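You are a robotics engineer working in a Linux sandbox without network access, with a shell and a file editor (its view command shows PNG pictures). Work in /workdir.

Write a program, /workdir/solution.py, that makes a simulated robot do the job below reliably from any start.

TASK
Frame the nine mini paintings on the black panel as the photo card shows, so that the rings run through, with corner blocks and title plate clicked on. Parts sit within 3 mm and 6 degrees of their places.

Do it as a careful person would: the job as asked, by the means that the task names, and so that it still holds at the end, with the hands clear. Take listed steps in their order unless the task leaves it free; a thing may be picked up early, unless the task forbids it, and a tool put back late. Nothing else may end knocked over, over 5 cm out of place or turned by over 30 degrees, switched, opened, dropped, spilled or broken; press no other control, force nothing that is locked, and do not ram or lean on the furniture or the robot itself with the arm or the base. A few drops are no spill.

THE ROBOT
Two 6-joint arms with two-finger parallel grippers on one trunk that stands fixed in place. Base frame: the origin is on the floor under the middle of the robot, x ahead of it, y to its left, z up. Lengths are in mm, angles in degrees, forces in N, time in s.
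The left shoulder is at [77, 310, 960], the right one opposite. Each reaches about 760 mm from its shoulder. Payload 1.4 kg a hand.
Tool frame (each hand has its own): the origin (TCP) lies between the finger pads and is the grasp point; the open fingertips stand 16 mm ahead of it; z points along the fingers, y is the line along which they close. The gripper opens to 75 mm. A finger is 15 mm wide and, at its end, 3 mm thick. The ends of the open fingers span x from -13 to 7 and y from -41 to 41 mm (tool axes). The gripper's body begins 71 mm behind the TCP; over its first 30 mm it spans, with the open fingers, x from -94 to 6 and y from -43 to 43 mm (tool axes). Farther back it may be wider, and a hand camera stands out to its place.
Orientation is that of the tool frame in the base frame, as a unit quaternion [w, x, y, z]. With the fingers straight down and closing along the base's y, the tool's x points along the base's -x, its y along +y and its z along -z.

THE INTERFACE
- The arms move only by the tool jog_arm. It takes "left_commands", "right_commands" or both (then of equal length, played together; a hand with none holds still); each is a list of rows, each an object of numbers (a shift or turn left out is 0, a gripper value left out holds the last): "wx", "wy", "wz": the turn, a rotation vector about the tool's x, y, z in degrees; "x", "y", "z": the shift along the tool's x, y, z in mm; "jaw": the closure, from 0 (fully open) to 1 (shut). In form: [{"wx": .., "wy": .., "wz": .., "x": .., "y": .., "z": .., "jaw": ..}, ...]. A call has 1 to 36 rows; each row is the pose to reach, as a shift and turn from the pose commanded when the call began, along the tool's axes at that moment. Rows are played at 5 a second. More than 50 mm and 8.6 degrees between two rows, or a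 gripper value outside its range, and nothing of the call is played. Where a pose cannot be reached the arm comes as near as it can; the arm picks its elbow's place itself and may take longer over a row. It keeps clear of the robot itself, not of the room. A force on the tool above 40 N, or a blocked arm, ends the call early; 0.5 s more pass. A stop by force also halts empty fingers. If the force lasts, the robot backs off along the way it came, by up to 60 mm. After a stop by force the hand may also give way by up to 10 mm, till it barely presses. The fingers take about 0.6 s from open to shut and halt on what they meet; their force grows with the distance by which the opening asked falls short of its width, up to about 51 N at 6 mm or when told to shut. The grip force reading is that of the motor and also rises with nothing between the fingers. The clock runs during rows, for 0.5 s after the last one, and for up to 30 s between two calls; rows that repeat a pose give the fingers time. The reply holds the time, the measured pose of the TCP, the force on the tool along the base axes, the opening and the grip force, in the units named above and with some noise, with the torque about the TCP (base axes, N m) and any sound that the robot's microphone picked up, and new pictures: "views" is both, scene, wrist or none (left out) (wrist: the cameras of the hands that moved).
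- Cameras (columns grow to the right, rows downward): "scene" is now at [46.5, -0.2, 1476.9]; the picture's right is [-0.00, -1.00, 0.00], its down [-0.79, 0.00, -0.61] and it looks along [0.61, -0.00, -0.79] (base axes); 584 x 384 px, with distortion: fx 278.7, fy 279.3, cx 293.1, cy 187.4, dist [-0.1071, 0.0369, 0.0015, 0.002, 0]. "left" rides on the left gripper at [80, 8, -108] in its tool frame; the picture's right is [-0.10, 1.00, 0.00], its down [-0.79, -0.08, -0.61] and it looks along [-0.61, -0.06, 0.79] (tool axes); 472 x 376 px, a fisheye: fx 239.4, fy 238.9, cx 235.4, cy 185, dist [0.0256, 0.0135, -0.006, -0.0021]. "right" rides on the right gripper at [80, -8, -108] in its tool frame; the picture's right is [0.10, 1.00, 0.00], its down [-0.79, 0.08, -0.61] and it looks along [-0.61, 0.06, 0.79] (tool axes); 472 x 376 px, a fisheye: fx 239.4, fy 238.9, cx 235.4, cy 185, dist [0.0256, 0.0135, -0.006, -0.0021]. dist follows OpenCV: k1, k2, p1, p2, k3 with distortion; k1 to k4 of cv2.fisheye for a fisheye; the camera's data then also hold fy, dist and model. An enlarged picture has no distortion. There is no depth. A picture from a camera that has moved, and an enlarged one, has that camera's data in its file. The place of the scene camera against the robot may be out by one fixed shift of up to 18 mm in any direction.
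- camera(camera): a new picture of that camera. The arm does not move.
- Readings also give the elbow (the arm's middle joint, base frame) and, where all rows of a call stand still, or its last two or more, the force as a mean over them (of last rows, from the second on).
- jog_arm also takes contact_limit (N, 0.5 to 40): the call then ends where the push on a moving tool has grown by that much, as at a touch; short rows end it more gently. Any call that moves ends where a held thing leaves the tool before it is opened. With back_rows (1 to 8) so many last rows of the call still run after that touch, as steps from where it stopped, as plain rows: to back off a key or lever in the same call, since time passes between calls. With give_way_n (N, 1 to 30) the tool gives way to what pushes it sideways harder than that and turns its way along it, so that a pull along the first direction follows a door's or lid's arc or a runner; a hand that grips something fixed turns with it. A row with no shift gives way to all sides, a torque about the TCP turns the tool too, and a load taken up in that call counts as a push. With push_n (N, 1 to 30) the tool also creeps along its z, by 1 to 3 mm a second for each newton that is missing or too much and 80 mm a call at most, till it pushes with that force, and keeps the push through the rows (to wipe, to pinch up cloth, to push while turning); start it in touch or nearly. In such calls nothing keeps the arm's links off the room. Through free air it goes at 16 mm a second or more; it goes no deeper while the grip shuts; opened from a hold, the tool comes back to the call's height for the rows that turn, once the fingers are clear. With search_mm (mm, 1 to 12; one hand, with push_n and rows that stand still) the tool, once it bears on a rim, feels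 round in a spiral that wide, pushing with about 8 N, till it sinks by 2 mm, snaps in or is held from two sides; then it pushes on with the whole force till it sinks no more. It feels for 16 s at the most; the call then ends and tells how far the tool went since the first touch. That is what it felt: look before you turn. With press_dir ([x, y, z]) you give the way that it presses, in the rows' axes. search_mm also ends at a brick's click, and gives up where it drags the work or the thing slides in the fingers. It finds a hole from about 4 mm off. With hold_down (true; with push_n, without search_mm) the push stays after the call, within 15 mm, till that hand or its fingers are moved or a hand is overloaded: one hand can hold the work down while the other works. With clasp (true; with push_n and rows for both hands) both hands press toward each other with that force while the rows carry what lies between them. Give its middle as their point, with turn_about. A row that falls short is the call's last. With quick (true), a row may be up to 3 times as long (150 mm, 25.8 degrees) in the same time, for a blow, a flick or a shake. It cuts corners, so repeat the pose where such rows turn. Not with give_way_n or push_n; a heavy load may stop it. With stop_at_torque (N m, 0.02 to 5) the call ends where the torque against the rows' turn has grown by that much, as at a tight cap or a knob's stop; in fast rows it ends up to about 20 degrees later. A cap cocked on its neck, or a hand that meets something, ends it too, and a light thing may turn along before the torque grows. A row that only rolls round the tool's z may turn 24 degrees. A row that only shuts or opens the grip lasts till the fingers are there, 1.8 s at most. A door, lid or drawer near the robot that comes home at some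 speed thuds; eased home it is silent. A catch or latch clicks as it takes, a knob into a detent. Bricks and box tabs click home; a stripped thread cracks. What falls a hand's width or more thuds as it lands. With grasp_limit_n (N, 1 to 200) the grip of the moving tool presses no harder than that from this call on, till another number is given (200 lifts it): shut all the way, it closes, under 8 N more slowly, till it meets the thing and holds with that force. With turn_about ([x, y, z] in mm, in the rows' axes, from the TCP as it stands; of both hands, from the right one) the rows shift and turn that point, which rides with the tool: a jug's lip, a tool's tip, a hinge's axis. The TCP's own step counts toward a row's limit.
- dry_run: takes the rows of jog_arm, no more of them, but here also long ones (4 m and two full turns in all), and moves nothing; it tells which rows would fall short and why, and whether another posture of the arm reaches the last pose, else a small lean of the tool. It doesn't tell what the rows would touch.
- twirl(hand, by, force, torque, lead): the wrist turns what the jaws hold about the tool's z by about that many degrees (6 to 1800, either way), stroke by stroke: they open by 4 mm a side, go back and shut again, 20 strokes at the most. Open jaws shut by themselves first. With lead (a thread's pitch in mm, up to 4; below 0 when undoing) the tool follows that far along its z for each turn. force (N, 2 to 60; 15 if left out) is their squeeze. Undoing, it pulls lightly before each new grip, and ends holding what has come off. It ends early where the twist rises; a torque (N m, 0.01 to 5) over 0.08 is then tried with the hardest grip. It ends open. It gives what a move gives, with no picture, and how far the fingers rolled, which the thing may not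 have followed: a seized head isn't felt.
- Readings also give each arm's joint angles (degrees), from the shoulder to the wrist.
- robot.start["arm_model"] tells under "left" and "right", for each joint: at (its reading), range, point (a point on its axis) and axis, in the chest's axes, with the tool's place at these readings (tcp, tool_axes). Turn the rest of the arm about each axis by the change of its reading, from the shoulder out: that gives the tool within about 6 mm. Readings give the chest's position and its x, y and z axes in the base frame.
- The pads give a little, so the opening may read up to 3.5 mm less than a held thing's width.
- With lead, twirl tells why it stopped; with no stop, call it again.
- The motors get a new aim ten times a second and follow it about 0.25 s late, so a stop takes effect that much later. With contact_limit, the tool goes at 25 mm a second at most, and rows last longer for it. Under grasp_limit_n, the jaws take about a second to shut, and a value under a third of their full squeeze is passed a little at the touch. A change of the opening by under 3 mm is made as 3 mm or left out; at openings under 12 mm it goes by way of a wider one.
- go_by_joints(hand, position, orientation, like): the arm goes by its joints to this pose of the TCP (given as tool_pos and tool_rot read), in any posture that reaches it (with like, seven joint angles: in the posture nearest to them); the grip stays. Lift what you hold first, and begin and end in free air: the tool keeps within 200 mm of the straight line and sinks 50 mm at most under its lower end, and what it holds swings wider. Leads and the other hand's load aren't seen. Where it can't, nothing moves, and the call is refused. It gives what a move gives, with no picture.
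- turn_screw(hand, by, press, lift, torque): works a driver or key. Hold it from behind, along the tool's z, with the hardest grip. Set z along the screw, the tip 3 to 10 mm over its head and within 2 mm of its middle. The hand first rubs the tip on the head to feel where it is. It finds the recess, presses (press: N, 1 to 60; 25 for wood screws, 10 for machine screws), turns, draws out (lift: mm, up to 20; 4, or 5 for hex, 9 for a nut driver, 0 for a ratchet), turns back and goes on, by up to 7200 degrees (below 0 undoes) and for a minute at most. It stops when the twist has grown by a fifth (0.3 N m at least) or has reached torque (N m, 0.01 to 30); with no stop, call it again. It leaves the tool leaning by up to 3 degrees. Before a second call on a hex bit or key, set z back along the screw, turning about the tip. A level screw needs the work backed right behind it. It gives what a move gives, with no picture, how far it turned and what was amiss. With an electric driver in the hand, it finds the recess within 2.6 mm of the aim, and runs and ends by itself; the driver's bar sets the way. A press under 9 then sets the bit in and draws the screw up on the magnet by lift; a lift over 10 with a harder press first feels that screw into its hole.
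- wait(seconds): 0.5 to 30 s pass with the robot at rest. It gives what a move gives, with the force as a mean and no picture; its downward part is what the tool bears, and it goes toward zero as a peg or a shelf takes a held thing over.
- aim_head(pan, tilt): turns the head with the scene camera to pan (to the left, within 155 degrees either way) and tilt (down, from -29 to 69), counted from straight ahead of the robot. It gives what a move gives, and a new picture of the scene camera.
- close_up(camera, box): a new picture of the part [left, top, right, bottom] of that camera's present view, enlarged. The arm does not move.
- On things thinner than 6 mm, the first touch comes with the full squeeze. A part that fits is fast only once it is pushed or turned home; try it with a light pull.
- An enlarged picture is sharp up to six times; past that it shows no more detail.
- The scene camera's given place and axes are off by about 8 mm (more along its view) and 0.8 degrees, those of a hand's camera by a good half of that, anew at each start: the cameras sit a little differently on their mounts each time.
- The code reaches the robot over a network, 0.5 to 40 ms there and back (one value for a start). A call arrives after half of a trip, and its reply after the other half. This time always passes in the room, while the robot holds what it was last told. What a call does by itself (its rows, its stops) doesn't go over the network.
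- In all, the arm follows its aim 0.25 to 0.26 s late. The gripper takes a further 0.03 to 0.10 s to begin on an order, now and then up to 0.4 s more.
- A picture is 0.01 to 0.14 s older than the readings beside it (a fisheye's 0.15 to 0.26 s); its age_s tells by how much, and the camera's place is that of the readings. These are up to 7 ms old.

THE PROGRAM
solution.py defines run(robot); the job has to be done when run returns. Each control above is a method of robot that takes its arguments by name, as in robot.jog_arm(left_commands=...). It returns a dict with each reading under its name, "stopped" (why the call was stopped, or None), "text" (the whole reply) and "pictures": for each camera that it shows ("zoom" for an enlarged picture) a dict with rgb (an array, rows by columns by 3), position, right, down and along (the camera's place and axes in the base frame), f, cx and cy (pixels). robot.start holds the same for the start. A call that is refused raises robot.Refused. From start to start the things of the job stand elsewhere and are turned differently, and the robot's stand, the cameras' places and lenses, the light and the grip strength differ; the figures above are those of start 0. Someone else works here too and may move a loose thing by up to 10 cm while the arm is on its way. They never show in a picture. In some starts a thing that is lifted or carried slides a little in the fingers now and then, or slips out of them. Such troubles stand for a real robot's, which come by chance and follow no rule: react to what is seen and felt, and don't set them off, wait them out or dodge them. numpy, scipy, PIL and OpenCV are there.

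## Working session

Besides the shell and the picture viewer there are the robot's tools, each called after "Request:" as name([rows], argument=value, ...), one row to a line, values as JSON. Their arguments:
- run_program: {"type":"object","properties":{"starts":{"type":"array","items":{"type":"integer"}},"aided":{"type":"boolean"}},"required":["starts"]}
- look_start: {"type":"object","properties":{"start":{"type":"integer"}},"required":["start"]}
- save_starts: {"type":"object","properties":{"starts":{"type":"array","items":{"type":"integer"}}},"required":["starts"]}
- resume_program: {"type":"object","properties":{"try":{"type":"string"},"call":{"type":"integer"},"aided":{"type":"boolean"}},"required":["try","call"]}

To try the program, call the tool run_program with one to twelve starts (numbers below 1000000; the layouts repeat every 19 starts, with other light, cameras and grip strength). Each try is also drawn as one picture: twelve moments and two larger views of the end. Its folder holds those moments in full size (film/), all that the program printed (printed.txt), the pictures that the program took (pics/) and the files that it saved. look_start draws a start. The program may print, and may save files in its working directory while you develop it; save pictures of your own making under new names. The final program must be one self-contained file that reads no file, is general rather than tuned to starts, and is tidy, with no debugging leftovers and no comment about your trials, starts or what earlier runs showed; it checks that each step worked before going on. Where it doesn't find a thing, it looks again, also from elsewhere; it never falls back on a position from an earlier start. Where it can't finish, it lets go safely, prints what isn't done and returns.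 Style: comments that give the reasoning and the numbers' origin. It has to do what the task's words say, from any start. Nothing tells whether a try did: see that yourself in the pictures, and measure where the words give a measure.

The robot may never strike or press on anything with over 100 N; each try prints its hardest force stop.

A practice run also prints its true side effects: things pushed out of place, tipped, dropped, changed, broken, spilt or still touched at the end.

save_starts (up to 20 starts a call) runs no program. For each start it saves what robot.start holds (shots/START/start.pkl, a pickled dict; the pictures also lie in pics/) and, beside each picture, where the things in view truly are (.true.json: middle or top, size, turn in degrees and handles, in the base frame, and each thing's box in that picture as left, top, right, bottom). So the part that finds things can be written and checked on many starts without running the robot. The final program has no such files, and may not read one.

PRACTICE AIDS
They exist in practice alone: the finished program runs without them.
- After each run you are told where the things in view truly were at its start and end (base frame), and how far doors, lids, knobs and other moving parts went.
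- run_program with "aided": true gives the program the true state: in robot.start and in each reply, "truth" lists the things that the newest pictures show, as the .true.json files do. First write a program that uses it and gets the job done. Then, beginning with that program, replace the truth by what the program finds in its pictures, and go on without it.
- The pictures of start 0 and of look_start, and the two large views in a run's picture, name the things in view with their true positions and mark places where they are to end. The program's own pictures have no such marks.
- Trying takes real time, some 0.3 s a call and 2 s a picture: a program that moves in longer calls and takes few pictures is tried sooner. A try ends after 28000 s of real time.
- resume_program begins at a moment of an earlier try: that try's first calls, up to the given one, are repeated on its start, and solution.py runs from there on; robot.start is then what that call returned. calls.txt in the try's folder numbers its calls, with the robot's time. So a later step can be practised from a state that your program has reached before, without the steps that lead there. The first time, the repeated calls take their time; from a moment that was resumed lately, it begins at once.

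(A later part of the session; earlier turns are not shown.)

```bash
cd /workdir; cat src/60_hands.py
```

```text
# ----------------------------------------------------------------------------
# The work of one hand. It looks before and after each step.
# ----------------------------------------------------------------------------

CRUISE = 64.0   # over the table: 17 mm above the tallest thing, and no hard fall for a part that slips
# The shut fingers with their tips at the origin, in all the ways in which they can press on it.
PRESSES = np.array([turn(z=yaw) @ turn(y=180 - lean) @ turn(x=tilt) @ shift(1, 0, -FINGER_TIP)
                    for yaw in range(0, 360, 15) for lean in range(-25, 26, 5) for tilt in (-12, 0, 12)])


class Trouble(Exception):
    """A step has not worked. The table is looked over and the work is planned anew."""


def upright(position, yaw=0.0):
    """The tool with its fingers down and its camera facing along `yaw`."""
    return shift(*position) @ turn(z=yaw) @ turn(y=180)


def fit_load(view, shape, hold, others, loyalty):
    """A held part's fit. The fingers hold its sides; along them it may have slid or swung.

    The farther it is to have gone, the better it has to fit, and by `loyalty` at the least.
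    """
    pivot = np.array([0, 0, FINGER_TIP - 6])
    moves = np.array(list(itertools.product(np.arange(-9, 9.1, 0.75), [0], np.arange(-6, 6.1, 0.75))))

    def doubt(move, swing):
        return 0.004 * ((move ** 2).sum(axis=-1) + (swing / 1.5) ** 2)

    def merit(fit):
        motion = fit.pose @ inverse(hold)
        return fit.support - doubt(transform(motion, pivot) - pivot, rotation_vector(motion)[1])

    kept = refine(shape, hold, [view], [0.003] * 6, others, (3,), pivot)
    fits = [refine(shape, hold, [view], [1.5, 0.4, 1.5, 0.3, 1.5, 0.3], others, (6, 3, 3), pivot)]
    for swing in range(-8, 9, 4) if kept.support < 0.8 or not loyalty else ():
        frame = turn_about((0, swing, 0), pivot) @ hold
        scores = moved_scores(view, shape, frame, moves, others, 2) - doubt(moves, swing)
        for _ in range(1 if swing else 3):
            move = moves[scores.argmax()]
            scores[np.linalg.norm(moves - move, axis=1) < 2] = -1
            fits.append(refine(shape, shift(*move) @ frame, [view], [2.5, 0.4, 2.5, 0.3, 2.5, 0.3], others, (5, 3, 3), pivot, hold))
    best = max(fits, key=merit)
    return best if merit(best) > kept.support + loyalty else kept


class Hand:
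    # How far a thing may be from where it was last seen: three shifts, three turns.
    PANEL_DOUBT = np.array([0.7, 0.7, 0.05, 0.02, 0.02, 0.2])
    PART_DOUBT = np.array([3.0, 3.0, 0.5, 0.3, 0.3, 3.0])
    LEANING_DOUBT = np.array([3.0, 3.0, 2.5, 4.0, 4.0, 3.0])

    def __init__(self, robot, name):
        self.arm, self.side = Arm(robot, name), 1 if name == 'left' else -1
        self.bench, self.parked, self.ready = None, False, False

    # Getting about.

    def travel(self, tool, opening=None):
        arm, self.parked = self.arm, False
        points = arm.points(max(arm.opening, opening or 0))
        arm.settle()
        rows = arm.route(tool, points, self.bench.level + CRUISE if self.bench else 0)
        if self.bench:
            card, frame = self.bench.stand
            for retreat in (60, 120, 200):
                swept = transform(inverse(frame) @ shift(*arm.errors[10:13]) @ np.array(rows), points)
                gaps = card.distance(swept.reshape(-1, 3), 60.0).reshape(len(rows), -1).min(axis=1)
                if gaps.min() > min(25, gaps[0] - 3, gaps[-1] - 3):
                    break
                rows = arm.route(tool, points, self.bench.level + CRUISE, retreat)
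        self.check(arm.jog(rows, opening))

    def move(self, tool, **options):
        self.check(self.arm.move(tool, **options))

    def check(self, went_through):
        if not went_through:
            raise Trouble(self.arm.reply['stopped'])

    def park(self):
        """Beside the trunk, where the hand hides nothing from the head and is out of the other's way."""
        if not self.parked:
            self.travel(upright(self.arm.base + (70, 260 * self.side, 0), 75 * self.side))
            self.parked = True

    def above(self, tool, gap, opening=None):
        """The pose raised till the hand and its load are `gap` above all that is near them."""
        points = np.vstack([self.arm.points(opening), self.arm.points(0)])
        lack = gap - self.bench.terrain().gap(transform(tool, points), round(gap * 0.8))
        return shift(z=max(lack, 0)) @ tool

    def lower(self, tool, limit=8):
        """Goes down gently. Tells by how much it falls short. Friction can feign a touch, so it tries again."""
        for _ in range(3):
            before = self.arm.tool()
            arrived = self.arm.move(tool, step=5, contact_limit=limit)
            short = self.arm.tool()[2, 3] - tool[2, 3]
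            if arrived or short < 2 or apart(before, self.arm.tool())[0] < 1:
                break
        return short

    # Looking.

    def locate(self, view, shape, guesses, others):
        """Where a thing is, of which `guesses` hold likely poses and their doubts; None if it is not there.

        What differs from the expected is shared out between the thing's pose and the
        arm's errors, so that the hand is then right against the thing.
        """
        tool = self.arm.tool()
        tcp, lever, best = tool[:3, 3], np.eye(6), (0.0,)
        for wide in (False, True):
            for frame, doubt in guesses:
                lever[:3, 3:] = np.radians(np.cross(np.eye(3), tcp - frame[:3, 3])).T
                own = lever @ np.diag(doubt ** 2) @ lever.T
                spread = np.sqrt(self.arm.spread() ** 2 + np.diag(own))
                starts = [frame]
                if wide:
                    distance = length(frame[:3, 3] - view.camera[:3, 3])
                    angle = min(math.degrees(3 * spread[:3].max() / distance) + spread[3:5].max(), 12)
                    starts = slide_guesses(shape, frame, view, others, angle, rolls=np.array([-1.3, 0, 1.3]) * spread[5],
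                                           scales=1 + np.array([-1.5, 0, 1.5]) * spread[2] / distance)
                for start in starts:
                    fit = refine(shape, start, [view], 3 * spread, others, pivot=tcp, prior=frame)
                    seen = frame @ inverse(fit.pose) @ tool
                    # A fit is the less likely the farther it strays, and the freer it was to do so.
                    score = fit.support - 0.004 * ((twist_between(tool, seen) / spread) ** 2).sum() - 0.01 * doubt[3]
                    best = max(best, (score, frame, seen, fit.covariance, own), key=lambda item: item[0])
            if best[0] > 0.68:
                break
        if best[0] < 0.42:
            return None
        _, frame, seen, covariance, own = best
        twist = -own @ self.arm.learn(seen, covariance + own)
        return shift(*twist[:3]) @ turn_about(twist[3:], tcp) @ frame

    def picture_of(self, points, border=12):
        return self.arm.close_up(transform(inverse(self.arm.tool()), points), border)

    def find_part(self, part):
        """Finds a loose part. Tells whether it is the way round that the plan took it to be."""
        bench = self.bench
        view = self.arm.view(self.picture_of(transform(part.pose, part.shape.corners), 30))
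        ground, guesses = bench.terrain(part), []
        for frame in [ground.rest(part.kind, part.pose, margin) for margin in (0, -3, 3)]:
            if all(max(apart(frame, other)) > 0.5 for other, _ in guesses):
                flat = min(abs(frame[2, 2] - lying[2, 2]) for lying in part.kind.lyings) < 1e-4
                guesses.append((frame, self.PART_DOUBT if flat else self.LEANING_DOUBT))
        if np.ptp(ground.at(transform(part.pose, part.kind.skin), 3)) > 0.5:
            guesses.append((part.pose, self.LEANING_DOUBT))
        found = self.locate(view, part.shape, guesses, bench.things(part))
        if found is None:
            bench.misses.append((part.kind, part.middle()))
            raise Trouble(f'the {part} is not where it was')
        part.pose = found
        return bench.identify(view, part)

    def find_panel(self, picture, *left_out):
        bench = self.bench
        others = [(part.shape, part.pose) for part in bench.loose() + list(left_out)] + bench.fixtures()[1:]
        found = self.locate(self.arm.view(picture, load=True), bench.assembly(*left_out),
                            [(bench.panel, self.PANEL_DOUBT)], others)
        if found is None:
            raise Trouble('the panel is not where it was')
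        bench.move_panel(found)

    def find_load(self, picture, known=True):
        """How the part sits in the fingers.

        Once that is known, only a clearly better fit changes it: the edges of the
        things behind the part would otherwise draw it away bit by bit.
        """
        arm, part = self.arm, self.arm.load
        others = [(shape, inverse(arm.tool()) @ frame) for shape, frame in self.bench.things()]
        fit = fit_load(View(picture, arm.mount, arm.screens()), part.shape, arm.hold, others, 0.08 * known)
        if fit.support < 0.3:
            raise Trouble(f'the {part} is not seen in the fingers')
        arm.hold = fit.pose

    def get_bearings(self):
        """Finds the camera's place on the hand, and the arm's errors from two views of the panel."""
        arm, middle = self.arm, self.bench.panel[:3, 3]
        fits = []
        for yaw in (20, 45, 0):  # facing outward, the black fingers are seen against something light
            self.travel(upright((370, arm.base[1] + 30 * self.side, self.bench.level + 160), yaw * self.side), FULL_OPENING)
            fits.append(arm.find_fingers())
            if fits[-1].support > 0.8:
                break
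        arm.mount = inverse(max(fits, key=lambda fit: fit.support).pose) @ arm.mount
        for bearing, height in ((55, 135), (5, 100)):
            yaw = heading(middle - arm.base) - self.side * (bearing - 35)
            place = middle + rotation((0, 0, yaw)) @ (-150, 0, height)
            place -= unit((place - arm.base) * (1, 1, 0)) * max(0, length((place - arm.base)[:2]) - 440)
            self.travel(upright(place, heading(middle - place)))
            self.find_panel(self.picture_of(transform(self.bench.panel, PANEL.solids[0].corners), 25))
        self.ready = True

    # Taking and letting go.

    def approach(self, place, opening, look):
        """Brings the fingers down to the pose that place() gives, unless a look on the way says no."""
        self.travel(self.above(place(), 18, opening), opening)
        if not look():
            return False
        for _ in range(4):
            self.move(self.above(place(), 5, opening))
            if not look():
                return False
            miss = twist_between(self.arm.tool(), place())
            if length(miss[:2]) < 2 and length(miss[3:]) < 2:
                break
        if length(miss[:2]) > 5 or length(miss[3:]) > 6:
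            raise Trouble('the hand does not get to its place')
        if self.lower(place()) > 3.5:
            self.arm.move(shift(z=25) @ self.arm.tool())
            raise Trouble('the fingers came down on something')
        return True

    def shut(self, width, squeeze):
        """The pads give, so the opening may read up to 3.5 mm under the width."""
        self.arm.grip(0, 3, grasp_limit_n=squeeze)
        if not -4 < self.arm.opening - width < 2.5:
            self.release()
            raise Trouble('the fingers did not close on the part')

    def look_for_holes(self, rail, tool):
        """A rail on its side shows which side its holes are on only to a camera that faces it."""
        tools = np.array([shift(z=45) @ turn_about((0, 0, yaw), tool[:3, 3]) @ tool for yaw in (-90, -70, -50, 50, 70, 90)])
        self.travel(self.above(tools[(strain(self.arm, tools) + (0, 1, 3, 3, 1, 0)).argmin()], 30, 60), 60)
        return self.find_part(rail)

    def pick(self, part, grasp):
        """Takes a part up. Tells whether it did: one that is not the way round it seemed needs a new plan."""
        arm, ground = self.arm, self.bench.terrain(part)
        spare = next((spare for spare in (24, 18, 13, 9) if clear_of(ground, part.pose @ grasp.frame, grasp.width + spare, 3)), 7)
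        opening = min(grasp.width + spare, FULL_OPENING)

        def place():
            tool = part.pose @ grasp.frame
            return shift(z=np.clip(1 - ground.gap(transform(tool, hand_points(round(opening))[0])), 0, 3)) @ tool

        if part.kind is RAIL and abs(part.pose[2, 2]) < 0.7 and not self.look_for_holes(part, place()):
            return False
        if not self.approach(place, opening, lambda: self.find_part(part)):
            return False
        self.shut(grasp.width, part.kind.squeeze)
        # The closing fingers square the part to themselves and centre it.
        hold = inverse(arm.tool()) @ part.pose
        hold = turn_about(turn_onto(hold[:3, :3] @ grasp.frame[:3, 1], Y_AXIS), Z_AXIS * FINGER_TIP) @ hold
        arm.load, arm.hold = part, shift(y=-transform(hold, grasp.frame[:3, 3])[1]) @ hold
        part.grip, part.clicked, part.looks = (arm, grasp), False, 0
        self.move(self.above(arm.tool(), 18), step=12)
        self.find_load(arm.close_up(transform(arm.hold, part.shape.corners), 20), known=False)
        return True

    def check_load(self):
        """Strikes a part that has slipped out of the fingers off the list, to be looked for anew."""
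        part = self.arm.load
        if part and self.arm.grip(None) is not None and self.arm.opening < part.grip[1].width - 6:
            self.bench.parts.remove(part)
            self.arm.load = None

    def release(self, away=Z_AXIS):
        """Opens by 3.5 mm a side, which is clear of the neighbours, and draws the fingers off."""
        arm = self.arm
        if arm.load:
            arm.load.pose, arm.load.grip, arm.load = arm.tool() @ arm.hold, None, None
        arm.grip(min(arm.opening + 7, FULL_OPENING), 3)
        arm.move(shift(*22 * away) @ arm.tool(), step=8)

    def set_down(self, goal, rest):
        arm, part = self.arm, self.arm.load
        self.travel(self.above(goal @ inverse(arm.hold), 12))
        with contextlib.suppress(Trouble):  # the touch tells enough where the picture does not
            self.find_load(arm.close_up(transform(arm.hold, part.shape.corners), 20))
        if self.lower(shift(z=-3) @ goal @ inverse(arm.hold)) > 9:
            raise Trouble(f'something lies where the {part} was to go')
        self.release(-arm.tool()[:3, 2] if apart(goal, rest)[1] > 1 else Z_AXIS)
        part.pose = rest

    # Seating.

    def picture_of_seat(self, kind, seat, frame):
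        """A picture of a part at `frame`, with 35 mm of the panel round its seat."""
        around = rectangle(kind.size[0] + 70, kind.size[1] + 70, 0)
        return self.picture_of(np.vstack([transform(seat, around), transform(frame, kind.shape.corners)]))

    def look_at_seat(self, goal):
        """Where the held part's holes are against its seat, from one picture of both."""
        arm, kind = self.arm, self.arm.load.kind
        picture = self.picture_of_seat(kind, self.bench.panel @ goal, arm.tool() @ arm.hold)
        self.find_load(picture)
        self.find_panel(picture)
        return transform(inverse(self.bench.panel @ goal) @ arm.tool() @ arm.hold, ENTRIES[kind])

    def seat(self, seat, goal):
        arm, part, kind = self.arm, self.arm.load, self.arm.load.kind
        # A corner block has only half a millimetre between the rails' ends: it comes in from outside.
        outward = 4 * np.sign(goal[:3, 3]) * (kind is CORNER)
        snaps = arm.snaps

        def aim(height, aside=0):
            return self.bench.panel @ shift(*(aside + height * Z_AXIS)) @ goal @ inverse(arm.hold)

        def is_on():
            # On a peg's chamfer a part is 1.2 mm down, and its height is seen to about 1 mm.
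            return self.look_at_seat(goal)[:, 2].max() < 0.7 * kind.entry

        self.travel(self.above(aim(0, outward), 18))
        self.look_at_seat(goal)
        if kind is CORNER:
            self.move(aim(kind.entry + 4, outward), step=12)
            self.look_at_seat(goal)
        for _ in range(3):
            for _ in range(5):
                self.move(aim(kind.entry + 3), step=12)
                miss = self.look_at_seat(goal) - ENTRIES[kind]
                error = np.linalg.norm(miss[:, :2], axis=1).max()
                if error < 1.1 and np.ptp(miss[:, 2]) < 1.5:
                    break
            if error > 3.5:
                raise Trouble(f'the {part} cannot be brought over its seat')
            self.lower(aim(CORNER_DROP if kind is CORNER else -1))
            if is_on():
                break
            arm.push_down(6, 2, search_mm=3)
            if is_on():
                break
            self.move(shift(z=8) @ arm.tool())
        else:
            raise Trouble(f'the {part} does not go onto its seat')
        self.release()
        part.seat, part.pose, part.clicked = seat, self.bench.panel @ goal, arm.snaps > snaps
        self.confirm(part)

    def confirm(self, part):
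        """Makes sure of a seated part under the hand. One that does not sit right counts as loose again."""
        part.looks += 1
        if self.sits(part) and part.kind.clicks and not part.clicked:
            self.press(part)
        part.home = part.seat is not None and (part.clicked or not part.kind.clicks or part.looks > 2)

    def sits(self, part):
        """Whether a part is down on its seat, and the right way round."""
        bench, kind = self.bench, part.kind
        picture = self.picture_of_seat(kind, part.pose, part.pose)
        self.find_panel(picture, part)
        seat, view = part.pose, self.arm.view(picture)
        fits = [refine(kind.shape, shift(z=height) @ seat, [view], [1, 1, 5, 2, 2, 2], bench.things(part), (5, 3, 3), prior=seat)
                for height in (0, kind.entry / 2, kind.entry)]
        fit = max(fits, key=lambda fit: fit.support + 0.05 * (fit is fits[0]))
        if fit.support < 0.35:
            bench.parts.remove(part)
            raise Trouble(f'the {part} is not on its seat')
        holes = transform(inverse(seat) @ fit.pose, ENTRIES[kind]) - ENTRIES[kind]
        if holes[:, 2].max() > kind.entry - 2.5 or np.abs(holes[:, :2]).max() > 3:
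            part.seat, part.pose = None, fit.pose
        elif not bench.identify(view, part):
            part.seat = None
        return part.seat is not None

    def press(self, part):
        """Presses a part home with the shut fingertips till it clicks.

        The wrist gives way by some 5 degrees for each N m, so the tips are set as
        nearly under it as the arm's reach allows.
        """
        arm, snaps = self.arm, self.arm.snaps

        def tools(height):
            return shift(*transform(part.pose, 2 * part.kind.middle) + height * Z_AXIS) @ PRESSES

        posture, tips = Posture(arm.base, tools(0)), tools(0)[:, :3] @ (0, 0, FINGER_TIP, 1)
        levers = (np.linalg.norm((tips - posture.wrist)[:, :2], axis=1)
                  + np.abs(np.linalg.norm((tips - arm.base)[:, :2], axis=1) - SHOULDER_OFFSET - posture.radius))
        costs = strain(arm, tools(0)) + levers / 30 + angles_to(tools(0), arm.tool()) / 120
        best = (costs + 100 * ~clear_of(self.bench.terrain(), tools(5), 0, 3)).argmin()
        self.travel(tools(16)[best], 0)
        self.find_panel(self.picture_of_seat(part.kind, part.pose, part.pose))
        for force in (26, 30):  # push fits are said to take up to about 25 N
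            self.move(tools(7)[best])
            arm.push_down(force, 8)
            part.clicked = arm.snaps > snaps
            arm.move(shift(z=16) @ arm.tool())
            if part.clicked:
                return
        arm.move(tools(30)[best], opening=50)
        self.sits(part)

    # Moving things along the table.

    def nudge(self, part, grasp, rest, stroke, press):
        arm = self.arm
        if self.approach(lambda: part.pose @ grasp.frame, 0, lambda: self.find_part(part)):
            start = shift(z=-press) @ arm.command
            went = arm.jog(arm.line(arm.command, start, 5) + arm.line(start, shift(*stroke) @ start, 6))
            arm.jog(arm.line(arm.command, shift(z=30) @ arm.reading, 8))
            part.pose = rest
            self.check(went)

    def slide_panel(self, station, frame, grasp):
        """Draws the panel along by a pad or a painting at `frame`."""
        arm, bench = self.arm, self.bench

        def look():
            self.find_panel(self.picture_of(transform(bench.panel @ frame, rectangle(150, 150, 0))))
            return True

        self.approach(lambda: bench.panel @ frame @ grasp.frame, grasp.width + 12, look)
        self.shut(grasp.width, 40)
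        hold = inverse(arm.tool()) @ bench.panel
        end = arm.as_read(station @ inverse(hold))
        try:
            # The panel takes about 9 N, under which the soft wrist trails by 45 mm and 10
            # degrees. So the command is moved on by what is missing, and up or down so as not to press.
            for target in arm.line(arm.reading, end, 15) + [end] * 4:
                missing = twist_between(arm.reading, target)
                missing[2] = np.clip(arm.force[2] / 4, -3, 3)
                if length(missing[:2]) > 3:
                    self.check(arm.jog(arm.line(arm.command, nudged(arm.command, missing), 6)))
                if apart(arm.command, arm.reading)[0] > 90:
                    raise Trouble('the panel does not slide')
        finally:
            arm.jog(arm.line(arm.command, arm.reading, 10))
            moved = arm.tool() @ hold
            bench.move_panel(shift(*moved[:2, 3], bench.panel[2, 3]) @ turn(z=heading(moved[:3, 0])))
            self.release()
```

```bash
cd /workdir; cat src/70_job.py
```

```text
# ----------------------------------------------------------------------------
# The job.
# ----------------------------------------------------------------------------

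class Job:
    MOST_STEPS = 75         # the 18 parts take up to 30; the rest is for what goes wrong
    MOST_SLIDES = 6
    PANS = (0, 20, -20)     # where the head looks while something is missing

    def __init__(self, robot):
        self.robot, self.head = robot, Head(robot)
        self.hands = [Hand(robot, name) for name in ('left', 'right')]
        self.arms = [hand.arm for hand in self.hands]
        self.bench, self.active, self.stale, self.slides = None, self.hands[0], False, 0

    def hand_of(self, arm):
        """That arm's hand, with the other out of its way."""
        self.park(arm)
        self.active = self.hands[self.arms.index(arm)]
        return self.active

    def park(self, but=None):
        for hand in self.hands:
            if hand.arm is not but and not hand.parked:
                self.active = hand
                hand.park()

    def put_away(self, hand):
        """Sets down what a hand still holds: it is not to be carried off the table."""
        hand.check_load()
        part = hand.arm.load
        if part:
            step = Planner(self.bench, self.arms, self.station()[1]).staged(part)
            self.hand_of(hand.arm).set_down(*((step.goal, step.rest) if step.arm else (part.pose, part.pose)))

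    def look_over(self, pan=0):
        self.put_away(self.active)
        self.park()
        self.bench.review(self.head.survey(self.bench.level, pan))
        self.stale = False

    def carry_out(self, step):
        hand, part = self.hand_of(step.arm), step.part
        if step.push:
            self.stale = True
            hand.nudge(part, step.grasp, step.rest, *step.push)
        elif hand.pick(part, step.grasp):
            if step.seat is None:
                hand.set_down(step.goal, step.rest)
                self.stale = apart(step.goal, step.rest)[1] > 1  # where it has tipped to is not sure
            else:
                hand.seat(step.seat, step.goal)

    def revisit(self, part):
        """Takes a hand to a seated part that is in doubt."""
        costs, _, frame = min(Planner(self.bench, self.arms).seating(part.kind, part.seat), key=lambda way: way[0].min())
        part.home = costs.min() == np.inf
        if not part.home:
            arm, index = np.unravel_index(costs.argmin(), costs.shape)
            hand, grasp = self.hand_of(self.arms[arm]), GRASPS[part.kind][index]
            hand.travel(hand.above(self.bench.panel @ frame @ grasp.frame, 14, grasp.width + 15), grasp.width + 15)
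            hand.confirm(part)

    def slide_panel(self, station):
        """By the pad nearest to a line through the panel's middle, so that it does not swing."""
        bench, terrain = self.bench, self.bench.terrain()
        way, best = unit((station - bench.panel)[:3, 3]), (np.inf,)
        self.slides, self.stale = self.slides + 1, True
        for cell, seat in enumerate(PAINTING.seats):
            if any(part.cell == cell and part.seat is not None for part in bench.parts):
                grasps = [grasp for grasp in GRASPS[PAINTING] if grasp.cost == 0]
            else:
                grasps = [Grasp(turn(z=yaw) @ pinch(-3, 4, -6.5, lean), 41.4, lean) for yaw in range(0, 360, 90)
                          for lean in LEANS]
            lever = transform(bench.panel, seat[:3, 3] + (0, 16, 0)) - bench.panel[:3, 3]
            costs = (grasp_costs(self.arms, terrain, bench.panel @ seat, grasps)
                     + [strain(arm, station @ seat @ np.array([grasp.frame for grasp in grasps])) for arm in self.arms]
                     + abs(np.cross(lever, way)[2]) / 15 - (lever @ way) / 100)
            arm, index = np.unravel_index(costs.argmin(), costs.shape)
            best = min(best, (costs.min(), self.arms[arm], seat, grasps[index]), key=lambda item: item[0])
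        if best[0] < np.inf:
            self.hand_of(best[1]).slide_panel(station, *best[2:])

    def station(self):
        return self.bench.station() if self.slides < self.MOST_SLIDES else (None, None)

    def advance(self):
        """Does the next thing that needs doing. Tells whether there was one."""
        bench = self.bench
        for hand in self.hands:
            if not hand.ready:
                self.hand_of(hand.arm).get_bearings()
                return True
        station, sweep = self.station()
        planner = Planner(bench, self.arms, sweep)

        def clearing(parts):
            return planner.next_step(parts, bench.open_seats, aside=True) or planner.next_nudge(parts)

        step = clearing(bench.strays())
        for part in bench.parts:
            if not step and part.seat is not None and not part.home:
                self.revisit(part)
                return True
        if sweep and not step:
            # Once the panel is drawn in, its near rim is by the table's edge, where a part that
            # slips would fall to the floor. So that rim is filled first.
            step = planner.next_step(bench.loose(), bench.near_seats, limit=3 * REGRIP)
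            in_the_way = [part for part in bench.loose() if not bench.on_panel(part)
                          and sweep.distance(transform(part.pose, part.kind.skin)).min() < 2]
            if not step and not in_the_way:
                self.slide_panel(station)
                return True
            step = step or clearing(in_the_way)
        wanted = [part for part in bench.loose() if bench.open_seats(part)]
        step = step or planner.next_step(wanted, bench.open_seats) or planner.next_nudge(wanted)
        if step:
            self.carry_out(step)
        return bool(step)

    def undone(self):
        notes = []
        for kind in KINDS:
            home = [part for part in self.bench.parts if part.kind is kind and part.home]
            if len(home) < len(kind.seats):
                notes.append(f'{len(kind.seats) - len(home)} x {kind.name} not in place')
            notes += [f'no click heard from a {part}' for part in home if kind.clicks and not part.clicked]
        return notes

    def work(self):
        """Works till a fresh look from the head shows nothing more to do."""
        idle = 0
        for _ in range(self.MOST_STEPS):
            try:
                if self.stale or idle:
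                    self.look_over(self.PANS[max(idle - 1, 0)])
                idle = 0 if self.advance() else idle + 1
            except (Trouble, self.robot.Refused) as trouble:
                print(f'Looking again: {trouble}')
                self.active.arm.note_failure()
                self.stale, idle = True, 0
            if idle > len(self.PANS) or (idle > 1 and not self.undone()):
                break

    def clear_hands(self):
        """Puts back what is still held, and parks."""
        for hand in self.hands:
            try:
                self.put_away(hand)
            except (Trouble, self.robot.Refused):
                hand.release()
            with contextlib.suppress(Trouble, self.robot.Refused):
                hand.park()

    def run(self):
        self.clear_hands()
        self.bench = self.head.first_look()
        if self.bench is None:
            print('Not done: the panel or the photo card is nowhere to be seen.')
            return
        for hand in self.hands:
            hand.bench = self.bench
        try:
            self.work()
        finally:
            self.clear_hands()
        print('Not done: ' + '; '.join(self.undone()) if self.undone() else 'Done: all parts are in place.')


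def run(robot):
    Job(robot).run()
```

```bash
cd /workdir; cat src/30_arm.py src/20_vision.py
```

```text
# ----------------------------------------------------------------------------
# One arm: its kinematics, where it truly is, and its moves.
# ----------------------------------------------------------------------------

# Link lengths, from robot.start['arm_model'].
SHOULDER_OFFSET, UPPER_ARM, FOREARM, ELBOW_ZERO = 20.0, 264.0, 252.2, 13.8
WRIST_LINK, WRIST_TO_TCP = 74.0, np.array([44.6, 0.0, 166.0])


class Posture:
    """The joint angles that give a tool pose (or many), and how far they are from their limits."""

    def __init__(self, base, tool):
        self.base, self.tool = base, tool
        self.wrist = tool[..., :3, 3] - tool[..., :3, :3] @ WRIST_TO_TCP
        x, y, z = np.moveaxis(self.wrist - base, -1, 0)
        azimuth = np.arctan2(y, x)
        cos, sin = np.cos(azimuth)[..., None], np.sin(azimuth)[..., None]
        # The tool's three axes: their parts outward in the arm's plane, beside it and upward.
        out = cos * tool[..., 0, :3] + sin * tool[..., 1, :3]
        side, up = cos * tool[..., 1, :3] - sin * tool[..., 0, :3], tool[..., 2, :3]
        pitch = np.arctan2(out[..., 2], up[..., 2]) % (2 * np.pi)
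        hinge = np.cos(pitch)[..., None] * out - np.sin(pitch)[..., None] * up
        self.radius = np.hypot(x, y) - SHOULDER_OFFSET - WRIST_LINK * np.sin(pitch)
        self.height = z - WRIST_LINK * np.cos(pitch)
        self.stretch = stretch = np.hypot(self.radius, self.height)
        bend = np.arccos(np.clip((stretch ** 2 - UPPER_ARM ** 2 - FOREARM ** 2) / (2 * UPPER_ARM * FOREARM), -1, 1))
        self.lift = (np.arctan2(self.radius, self.height)
                     - np.arctan2(FOREARM * np.sin(bend), UPPER_ARM + FOREARM * np.cos(bend)))
        self.azimuth, self.pitch, self.yaw, self.roll = np.degrees(
            [azimuth, pitch, np.arcsin(np.clip(side[..., 2], -1, 1)), np.arctan2(-hinge[..., 1], hinge[..., 0])])
        flex = self.pitch - np.degrees(self.lift + bend) - ELBOW_ZERO
        # By dry runs, the trunk is met when the camera or the carriage come back to x = 175,
        # or when the arm swings across it by 70 degrees.
        rear = np.minimum(tool[..., 0, :] @ (90, 0, -122, 1), tool[..., 0, :] @ (-90, 0, -85, 1) - 10)
        # One number for the room left: degrees at a joint, or 2 mm of reach.
        self.room = np.min([(UPPER_ARM + FOREARM - stretch) / 2, (self.radius - 110) / 2, (rear - 170) / 2,
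                            88 - abs(flex), 88 - abs(self.yaw), 118 - abs(self.roll),
                            86 - abs(self.azimuth - math.copysign(14, base[1]))], axis=0)

    def knuckle(self):
        """Where the forearm ends."""
        return self.base + rotation((0, 0, self.azimuth)) @ (SHOULDER_OFFSET + self.radius, 0, self.height)

    def error_map(self):
        """How the tool's true pose (shift, turn) depends on the arm's error terms.

        The terms are: six joint zeros; sag of the shoulder, elbow and two wrist
        joints in proportion to their levers; the base's place; a local rest.
        """
        out, side, _ = rotation((0, 0, self.azimuth)).T
        pitch = math.radians(self.pitch)
        shoulder = self.base + SHOULDER_OFFSET * out
        elbow = shoulder + UPPER_ARM * (math.sin(self.lift) * out + math.cos(self.lift) * Z_AXIS)
        axes = np.array([Z_AXIS, side, side, side, math.cos(pitch) * out - math.sin(pitch) * Z_AXIS, self.tool[:3, 2]])
        pivots = np.array([self.base, shoulder, elbow, self.knuckle(), self.wrist, self.wrist])
        joints = np.vstack([np.radians(np.cross(axes, self.tool[:3, 3] - pivots)).T, axes.T])
        levers = [self.radius / 400 - 1, (pivots[3] - elbow) @ out / 250 - 1,
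                  math.sin(pitch), math.sin(math.radians(self.yaw))]
        return np.hstack([joints, joints[:, 1:5] * levers, np.eye(6)[:, :3], np.eye(6)])


def tool_between(base, first, last, share):
    """A tool pose on the way between two postures, with each wrist joint turning evenly."""
    def mix(a, b):
        return a + share * (b - a)
    knuckle = mix(first.knuckle(), last.knuckle())
    link = rotation((0, 0, heading(knuckle - base)))
    # The straight way is bent outward where it would pass close by the shoulder.
    knuckle += link[:, 0] * max(0, min(first.radius, last.radius, 260) + SHOULDER_OFFSET - (knuckle - base) @ link[:, 0])
    link = link @ rotation((0, mix(first.pitch, last.pitch), 0))
    axes = link @ rotation((-mix(first.yaw, last.yaw), 0, 0)) @ rotation((0, 0, mix(first.roll, last.roll)))
    position = knuckle + WRIST_LINK * link[:, 2] + axes @ WRIST_TO_TCP
    position[2] = max(position[2], mix(first.tool[2, 3], last.tool[2, 3]))
    return pose(axes, position)


def nudged(frame, twist):
    return pose(rotation(twist[3:]) @ frame[:3, :3], frame[:3, 3] + twist[:3])


def twist_between(start, end):
    return np.r_[end[:3, 3] - start[:3, 3], rotation_vector(end[:3, :3] @ start[:3, :3].T)]


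class Arm:
    """Poses given to an arm are true ones; it allows for its own errors."""

    # Spread of the error terms: the readings are said to be some mm and 2 to 6 degrees off.
    LOCAL_SPREAD = np.array([1.5, 1.5, 1.5, 0.4, 0.4, 0.4])
    ERROR_SPREAD = np.r_[1, 1, 1, 2.5, 2.5, 2.5, 0.6, 0.6, 1, 1, 12, 12, 8, LOCAL_SPREAD]

    def __init__(self, robot, name):
        self.robot, self.name = robot, name
        start = robot.start
        points = start['arm_model'][name]['point']
        self.base = np.array([points[0][0], points[0][1], points[1][2]]) + start['chest position']
        self.errors = np.zeros(len(self.ERROR_SPREAD))
        self.doubt = np.diag(self.ERROR_SPREAD ** 2)
        self.failures = []      # tool poses at which a step went wrong
        self.snaps = 0          # clicks heard so far
        self.take(start)
        self.command = self.reading.copy()
        picture = start['pictures'][name]
        self.mount = inverse(self.reading) @ given_pose(picture)
        self.lens = View(picture, np.eye(4))
        self.load = self.hold = None  # the part in the fingers, and its pose in the tool frame

    def take(self, reply):
        w, x, y, z = reply[self.name + '_tool_rot']
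        self.reading = pose(Rotation.from_quat([x, y, z, w]).as_matrix(), reply[self.name + '_tool_pos'])
        self.opening = reply[self.name + '_grip_width']
        self.force = np.array(reply[self.name + '_wrist_force'])
        self.reply = reply
        self.listen(reply)

    def listen(self, reply):
        self.snaps += any(word in str(reply.get('heard')) for word in ('snap', 'click'))

    # Where the tool truly is.

    def error_at(self, reading):
        return Posture(self.base, reading).error_map() @ self.errors

    def tool(self):
        return nudged(self.reading, self.error_at(self.reading))

    def as_read(self, tool):
        reading = tool
        for _ in range(3):
            reading = nudged(tool, -self.error_at(reading))
        return reading

    def spread(self):
        slopes = Posture(self.base, self.reading).error_map()
        return np.sqrt(np.diag(slopes @ self.doubt @ slopes.T))

    def learn(self, tool, covariance):
        """Kalman update of the error terms with a seen tool pose. Gives the weighted surprise."""
        slopes = Posture(self.base, self.reading).error_map()
        weights = np.linalg.inv(slopes @ self.doubt @ slopes.T + covariance)
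        surprise = weights @ (twist_between(self.reading, tool) - slopes @ self.errors)
        self.errors += self.doubt @ slopes.T @ surprise
        self.doubt -= self.doubt @ slopes.T @ weights @ slopes @ self.doubt
        return surprise

    def forget(self, distance, angle):
        """Play in the joints makes the local rest fade with every move."""
        keep = np.ones(len(self.errors))
        keep[-6:] = 0.9 * math.exp(-distance / 120 - angle / 40)
        self.errors *= keep
        self.doubt *= np.outer(keep, keep)
        self.doubt[-6:, -6:] += np.diag((1 - keep[-6:] ** 2) * self.LOCAL_SPREAD ** 2)

    def note_failure(self):
        """Other ways are preferred from now on, and the next look searches 4 mm and 0.8 degrees wider."""
        self.failures.append(self.tool())
        self.doubt += np.diag((self.ERROR_SPREAD / 3) ** 2)

    def points(self, opening=None):
        """Points on the hand and on what it holds."""
        points = gripper_points(self.opening if opening is None else opening)
        return np.vstack([points, transform(self.hold, self.load.kind.skin)]) if self.load else points

    # Moves.

    def jog(self, commands, opening=None, **options):
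        """Plays commanded poses, one a row. Tells whether they ran to their end."""
        before = self.reading
        # A row may step 50 mm and 8.6 degrees at the most, and a call has 36 rows.
        commands = [blend(a, b, (k + 1) / count) for a, b in zip([self.command] + commands, commands)
                    for count in [1 + int(max(np.divide(apart(a, b), (48, 8.3))))] for k in range(count)]
        for first in range(0, len(commands), 36):
            rows = []
            for command in commands[first:first + 36]:
                step = inverse(self.command) @ command
                rows.append(dict(zip(('x', 'y', 'z', 'wx', 'wy', 'wz'),
                                     map(float, [*step[:3, 3], *rotation_vector(step)]))))
                if opening is not None:
                    rows[-1]['jaw'] = float(np.clip(1 - opening / FULL_OPENING, 0, 1))
            self.take(self.robot.jog_arm(**{self.name + '_commands': rows}, **options))
            self.command = command
            if self.reply['stopped'] or 'push_n' in options:
                self.command = self.reading.copy()
                break
        self.forget(*apart(before, self.reading))
        return not (commands and self.reply['stopped'])

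    @staticmethod
    def paced(way, step):
        """Poses along way(share) in rows of `step` mm or 7.5 degrees, easing in and out."""
        shares = np.linspace(0, 1, 21)
        poses = [way(share) for share in shares]
        rows = np.cumsum([0] + [max(d / step, a / 7.5, 1e-6) for d, a in map(apart, poses, poses[1:])])
        count = math.ceil(rows[-1] + (rows[-1] > 1.5))
        marks = np.clip((np.arange(1, count + 1) - 0.5) / (count - 1), 0, 1) if count > 2 \
            else np.arange(1, count + 1) / count
        return [way(np.interp(mark * rows[-1], rows, shares)) for mark in marks]

    def line(self, start, end, step):
        return [] if max(apart(start, end)) < 0.02 else self.paced(lambda share: blend(start, end, share), step)

    def in_reach(self, command):
        posture = Posture(self.base, command)
        excess = max(0.0, posture.stretch - UPPER_ARM - FOREARM + 3)
        return shift(*rotation((0, 0, posture.azimuth))[:, 0] * -excess) @ command

    def route(self, tool, points, level, retreat=0.0):
        """Commands that take the tool up till its points are above the level, across, and down.

        With `retreat` the crossing is made that much nearer to the shoulder.
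        """
        start, end = self.command, self.as_read(tool)
        level -= min(self.error_at(start)[2], self.error_at(end)[2])

        def raised(command):
            return self.in_reach(shift(z=max(0.0, level - transform(command, points)[:, 2].min())) @ command)

        def drawn_in(command):
            posture = Posture(self.base, command)
            back = np.clip(posture.radius - 300, 0, retreat)
            return shift(*rotation((0, 0, posture.azimuth))[:, 0] * -back) @ command

        first, last = (Posture(self.base, drawn_in(raised(command))) for command in (start, end))
        rows = self.line(start, raised(start), 25) + self.line(raised(start), first.tool, 35)
        rows += self.paced(lambda share: raised(tool_between(self.base, first, last, share)), 30 if self.load else 42)
        return rows + self.line(last.tool, raised(end), 35) + self.line(raised(end), end, 20)

    def settle(self):
        """Allows for the gap between where the tool was sent and where it is.

        Friction stops it about 0.6 mm off at random, and making up for all of that
        would overshoot. A gap four times as wide is no chance.
        """
        self.command = blend(self.command, self.reading, 1 if apart(self.command, self.reading)[0] > 2.5 else 0.4)

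    def move(self, tool, step=25, opening=None, **options):
        self.settle()
        return self.jog(self.line(self.command, self.as_read(tool), step), opening, **options)

    def push_down(self, force, rows, **options):
        return self.grip(None, rows, push_n=force, press_dir=[float(-value) for value in self.command[2, :3]], **options)

    def grip(self, opening, rows=1, **options):
        return self.jog([self.command] * rows, opening, **options)

    # Its camera.

    def screens(self, load=False, margin=1.5):
        back = inverse(self.mount)
        result = [(gripper_shape(self.opening), back, margin)]
        if load and self.load:
            result.append((self.load.shape, back @ self.hold, margin))
        return result

    def find_fingers(self):
        """The fingers' fit in the camera's picture, by which it tells where it sits: some way off its given place."""
        picture = self.close_up(np.array(list(itertools.product([0], (-42, 42), (-30, 20)))))
        fingers, view = Shape(*finger_solids(self.opening)), View(picture, self.mount)
        guesses = [guess for scale in np.arange(0.84, 1.17, 0.04)
                   for guess in slide_guesses(fingers, np.eye(4), view, (), 5, 1, scales=[scale])]
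        return max((refine(fingers, guess, [view], [5, 5, 5, 0.4, 0.4, 0.4], pivot=self.mount[:3, 3], prior=np.eye(4))
                    for guess in guesses), key=lambda fit: fit.support)

    def close_up(self, points, border=12):
        """An enlarged picture that holds these points of the tool frame, as far as the camera sees them."""
        # A picture is a quarter of a second old, and the soft arm needs as long again to come to rest.
        self.take(self.robot.wait(seconds=0.5))
        pixels = self.lens.project(transform(inverse(self.mount), points))
        box = box_around(pixels, border, self.lens, least=80)
        reply = self.robot.close_up(camera=self.name, box=box)
        self.listen(reply)
        return reply['pictures']['zoom']

    def view(self, picture, load=False):
        return View(picture, self.tool() @ self.mount, self.screens(load))


def box_around(pixels, border, view, least):
    size = np.array([view.width, view.height])
    low, high = np.clip(pixels.min(axis=0) - border, 0, size), np.clip(pixels.max(axis=0) + border, 0, size)
    half = np.maximum(high - low, least) / 2
    middle = np.clip((low + high) / 2, half, size - half)
    return [int(value) for value in (*(middle - half), *(middle + half))]


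# ----------------------------------------------------------------------------
# Pictures, and fitting a shape's edges to them.
# ----------------------------------------------------------------------------

def given_pose(picture):
    """The camera pose that comes with a picture."""
    u, _, vt = np.linalg.svd(np.array([picture['right'], picture['down'], picture['along']]).T)
    return pose(u @ vt, picture['position'])


def sample(image, pixels):
    flat = pixels.reshape(-1, 2).astype(np.float32)
    rows = -(-len(flat) // 1024)
    padded = np.zeros((rows * 1024, 2), np.float32)
    padded[:len(flat)] = flat
    values = cv2.remap(image, padded.reshape(rows, 1024, 2), None, cv2.INTER_LINEAR,
                       borderMode=cv2.BORDER_REPLICATE)
    return values.reshape(rows * 1024, -1)[:len(flat)].reshape(*pixels.shape[:-1], -1)


class View:
    """A picture, its lens, the camera's pose, and the robot's own parts in it."""

    def __init__(self, picture, camera, screens=()):
        self.image = picture['rgb'].astype(np.float32)
        self.height, self.width = self.image.shape[:2]
        self.f = picture['f']
        self.focal = np.array([picture['f'], picture.get('fy', picture['f'])])
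        self.centre = np.array([picture['cx'], picture['cy']])
        self.lens, self.dist = picture.get('model'), picture.get('dist')
        self.camera = camera
        self.screens = list(screens)  # (shape, pose in the camera's frame, margin)
        self.slopes = {}

    def project(self, points):
        local = transform(inverse(self.camera), points)
        flat = local[..., :2] / np.maximum(local[..., 2:], 1e-3)
        square = np.minimum((flat ** 2).sum(axis=-1, keepdims=True), 1e6)
        if self.lens == 'fisheye':
            radius = np.sqrt(square) + 1e-9
            angle = np.minimum(np.arctan(radius), 1.35)
            flat = flat / radius * angle * np.polyval([*self.dist[3::-1], 1], angle ** 2)
        elif self.lens:
            flat = flat * (1 + self.dist[0] * square + self.dist[1] * square ** 2)
        return flat * self.focal + self.centre

    def rays(self, pixels):
        """Lines of sight through pixels of a picture without distortion."""
        flat = (np.asarray(pixels, float) - self.centre) / self.focal
        return np.concatenate([flat, np.ones_like(flat[..., :1])], axis=-1) @ self.camera[:3, :3].T

    def on_level(self, pixels, z):
        rays, eye = self.rays(pixels), self.camera[:3, 3]
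        return eye + rays * (z - eye[2]) / np.minimum(rays[..., 2:], -1e-3)

    def inside(self, pixels, border=3):
        result = ((pixels >= border) & (pixels <= (self.width - 1 - border, self.height - 1 - border))).all(axis=-1)
        if self.lens == 'fisheye':  # its corners are dark beyond about one radian
            result &= np.linalg.norm((pixels - self.centre) / self.focal, axis=-1) < 1.0
        return result

    def hidden(self, points, others=()):
        """Which points lie behind the robot's parts or the (shape, pose) pairs in `others`."""
        eye = self.camera[:3, 3]
        screens = [(s, self.camera @ p, m) for s, p, m in self.screens] + [(s, p, 0.0) for s, p in others]
        result = np.zeros(len(points), bool)
        if len(points):
            # Stopping short keeps a point from being hidden by what it rests on.
            short = points + 1.5 * unit(eye - points)
            for shape, frame, margin in screens:
                back = inverse(frame)
                result |= shape.hides(transform(back, eye), transform(back, short), margin)
        return result

    def outline(self, shape, frame):
        """The pixels that a shape covers."""
        mask = np.zeros((self.height, self.width), np.uint8)
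        for solid in shape.solids:
            corners = np.clip(self.project(transform(frame, solid.hull())), -3000, 3000)
            cv2.fillConvexPoly(mask, cv2.convexHull(np.round(corners * 8).astype(np.int32)), 1, shift=3)
        return mask > 0

    def flat(self, frame, width, height, step):
        """The colours of a rectangle about a frame's origin, with its y upward."""
        x, y = (np.arange(step / 2 - side / 2, side / 2, step) for side in (width, height))
        points = transform(frame, np.dstack([*np.meshgrid(x, -y), np.zeros((len(y), len(x)))]))
        pixels = self.project(points)
        blur = max(0.4 * length(pixels[0, 1] - pixels[0, 0]), 0.3)
        return sample(cv2.GaussianBlur(self.image, (0, 0), blur), pixels)

    def slope(self, blur):
        """Colour gradients, scaled so that a step of one grey level gives one."""
        if blur not in self.slopes:
            smooth = cv2.GaussianBlur(self.image, (0, 0), blur)
            scale = math.sqrt(2 * np.pi * (blur ** 2 + 1)) / 8
            self.slopes[blur] = [cv2.Sobel(smooth, -1, dx, 1 - dx, scale=scale) for dx in (1, 0)]
        return self.slopes[blur]


class Edges:
    """The points on a shape's edges that one view should show."""

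    def __init__(self, view, shape, frame, others, spacing=6.0, border=3):
        eye = transform(inverse(frame), view.camera[:3, 3])
        points, along, weights, rim, out = shape.edges_seen(eye, spacing / view.f)
        world = transform(frame, points)
        keep = view.inside(view.project(world), border)
        keep &= (world - view.camera[:3, 3]) @ view.camera[:3, 2] > 10
        keep[keep] = ~view.hidden(world[keep], others)
        self.view, self.points, self.weights, self.rim = view, world[keep], weights[keep], rim[keep]
        self.yellow, self.pixels = shape.yellow, view.project(self.points)
        self.tangents = unit(view.project(self.points + 0.1 * along[keep] @ frame[:3, :3].T) - self.pixels)
        self.normals = self.tangents[:, ::-1] * (1, -1)
        outward = view.project(self.points + 0.1 * out[keep] @ frame[:3, :3].T) - self.pixels
        self.normals *= np.sign((self.normals * outward).sum(axis=1, keepdims=True) + 1e-12)

    def across(self, offsets):
        return self.pixels[:, None] + offsets[None, :, None] * self.normals[:, None]

    def colours(self, offsets):
        line = self.across(offsets)
        return sample(self.view.image, np.stack([line + k * self.tangents[:, None] for k in range(-2, 3)])).mean(axis=0)

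    def steps(self, reach):
        """Colour steps across the edges: their offsets in pixels and their clearness, 0 to 1."""
        offsets, colours = np.arange(-reach, reach + 1), self.colours(np.arange(-reach - 2, reach + 3))
        change = np.linalg.norm(colours[:, 2:] - colours[:, :-2], axis=2)
        before, here, after = change[:, :-2], change[:, 1:-1], change[:, 2:]
        peak = (here > before) & (here >= after) & self.view.inside(self.across(offsets), 1)
        fine = 0.5 * (before - after) / np.minimum(before - 2 * here + after, -1e-6)
        # The grain gives steps of about 6 levels. Sharpening puts a weak echo two
        # pixels beside each strong step; it is no edge.
        echo = here < 0.4 * cv2.dilate(here, np.ones((1, 7), np.uint8))
        clear = here ** 2 / (here ** 2 + 14.0 ** 2)
        if self.yellow:  # hue is blurred over some 3 pixels
            clear *= ramp(tints(self.colours(offsets - 3), self.colours(offsets + 3))[1], 0.05, 0.3)
        return offsets + np.clip(fine, -0.5, 0.5), np.where(peak & ~echo, clear, 0)

    def jacobian(self, pivot):
        """Pixels across each edge for a shift (mm) and a turn about the pivot (degrees)."""
        by_shift = np.column_stack([((self.view.project(self.points + 0.05 * axis) - self.pixels)
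                                     * self.normals).sum(axis=1) / 0.05 for axis in np.eye(3)])
        return np.hstack([by_shift, np.radians(np.cross(self.points - pivot, by_shift))])


class Fit:
    """A fitted pose, the share of its edges that was found, and how sure it is."""

    def __init__(self, frame, support=0.0, count=0, covariance=None):
        self.pose, self.support, self.count = frame, support, count
        self.covariance = np.eye(6) * 1e4 if covariance is None else covariance


def refine(shape, frame, views, spread, others=(), reaches=(10, 5, 3, 3), pivot=None, prior=None):
    """Moves a shape until its edges lie on the pictures' edges.

    `spread` holds how far the prior pose may be off: three shifts and three
    turns about the pivot, along the base axes.
    """
    prior = frame if prior is None else prior
    anchor = transform(inverse(prior), prior[:3, 3] if pivot is None else pivot)
    stiffness = np.diag(1 / np.asarray(spread, float) ** 2)
    result = Fit(frame)
    for reach in reaches:
        seen = [e for e in (Edges(v, shape, frame, others) for v in views) if len(e.points)]
        if sum(len(e.points) for e in seen) < 8:
            return Fit(frame)
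        centre = transform(frame, anchor)
        jacobian = np.vstack([e.jacobian(centre) for e in seen])
        weights = np.concatenate([e.weights for e in seen])
        offsets, clear = (np.vstack(part) for part in zip(*(e.steps(reach) for e in seen)))
        drift = np.r_[centre - transform(prior, anchor), rotation_vector(frame[:3, :3] @ prior[:3, :3].T)]
        step, rows = np.zeros(6), np.arange(len(weights))
        for width in np.geomspace(reach / 1.5, max(0.8, reach / 5), 7):
            misses = offsets - (jacobian @ step)[:, None]
            votes = clear * np.exp(-0.5 * (misses / width) ** 2)
            best = votes.argmax(axis=1)
            # Neighbouring points err together, so each counts as 1.5 px of error.
            trust = weights * votes[rows, best] / max(1.5, width) ** 2
            normal = jacobian.T @ (jacobian * trust[:, None]) + stiffness
            step += np.linalg.solve(normal, jacobian.T @ (trust * misses[rows, best]) - stiffness @ (drift + step))
        frame = shift(*step[:3]) @ turn_about(step[3:], centre) @ frame
        found = (clear * np.exp(-0.5 * ((offsets - (jacobian @ step)[:, None]) / 1.2) ** 2)).max(axis=1)
        result = Fit(frame, float(weights @ found / weights.sum()), len(weights), np.linalg.inv(normal))
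    return result


def edge_scores(view, pixels, normals, weights, blur):
    """Mean clearness of the edges across the normals, for each row of pixels."""
    across, down = (sample(s, pixels) for s in view.slope(blur))
    nx, ny = normals[..., :1], normals[..., 1:]
    right = ((across * nx + down * ny) ** 2).sum(axis=-1)
    wrong = ((across * ny - down * nx) ** 2).sum(axis=-1)
    clear = right / (right + 3 * wrong + 25.0 ** 2) * view.inside(pixels, 1)
    return clear @ weights / weights.sum()


def moved_scores(view, shape, frame, moves, others=(), blur=1.2):
    """How well a shape lies on edges after each of these shifts."""
    edges = Edges(view, shape, frame, others, spacing=4.0)
    if len(edges.points) < 8:
        return np.zeros(len(moves))
    some = slice(None, None, 1 + len(edges.points) // 90)
    return edge_scores(view, view.project(edges.points[some] + moves[:, None]), edges.normals[some], edges.weights[some], blur)


def slide_guesses(shape, frame, view, others, angle, count=3, rolls=(0,), scales=(1,)):
    """Poses that lay the shape on edges when it is slid over the picture by up to `angle`."""
    edges = Edges(view, shape, frame, others, spacing=9.0, border=0)
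    if len(edges.points) < 8:
        return [frame]
    some = slice(None, None, 1 + len(edges.points) // 160)
    points, normals, weights = edges.points[some], edges.normals[some], edges.weights[some]
    eye, middle = view.camera[:3, 3], points.mean(axis=0)
    ray = unit(middle - eye)
    first = unit(np.cross(ray, view.camera[:3, 1]))
    second = np.cross(ray, first)
    stride = max(angle / 10, math.degrees(2.5 / view.f))
    blur = round(min(5.0, max(1.5, 0.6 * math.radians(stride) * view.f)))
    ticks = np.arange(-math.ceil(angle / stride), math.ceil(angle / stride) + 1) * stride
    grid = np.array([(a, b) for a in ticks for b in ticks if math.hypot(a, b) <= angle + stride / 2])
    swings = Rotation.from_rotvec(np.radians(grid @ [first, second])).as_matrix()
    found = []
    for roll, scale in itertools.product(rolls, scales):
        change = shift(*(middle - eye) * (scale - 1)) @ turn_about(ray * roll, eye)
        moved = np.einsum('nij,pj->npi', swings, transform(change, points) - eye) + eye
        scores = edge_scores(view, view.project(moved), normals, weights, blur)
        found += [(scores[i], grid[i], pose(swings[i], eye - swings[i] @ eye) @ change)
                  for i in np.argsort(-scores)[:25]]
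    chosen = []
    for _, place, change in sorted(found, key=lambda item: -item[0]):
        if len(chosen) < count and all(length(place - other) > 1.5 * stride for other, _ in chosen):
            chosen.append((place, change))
    return [change @ frame for _, change in chosen]
```

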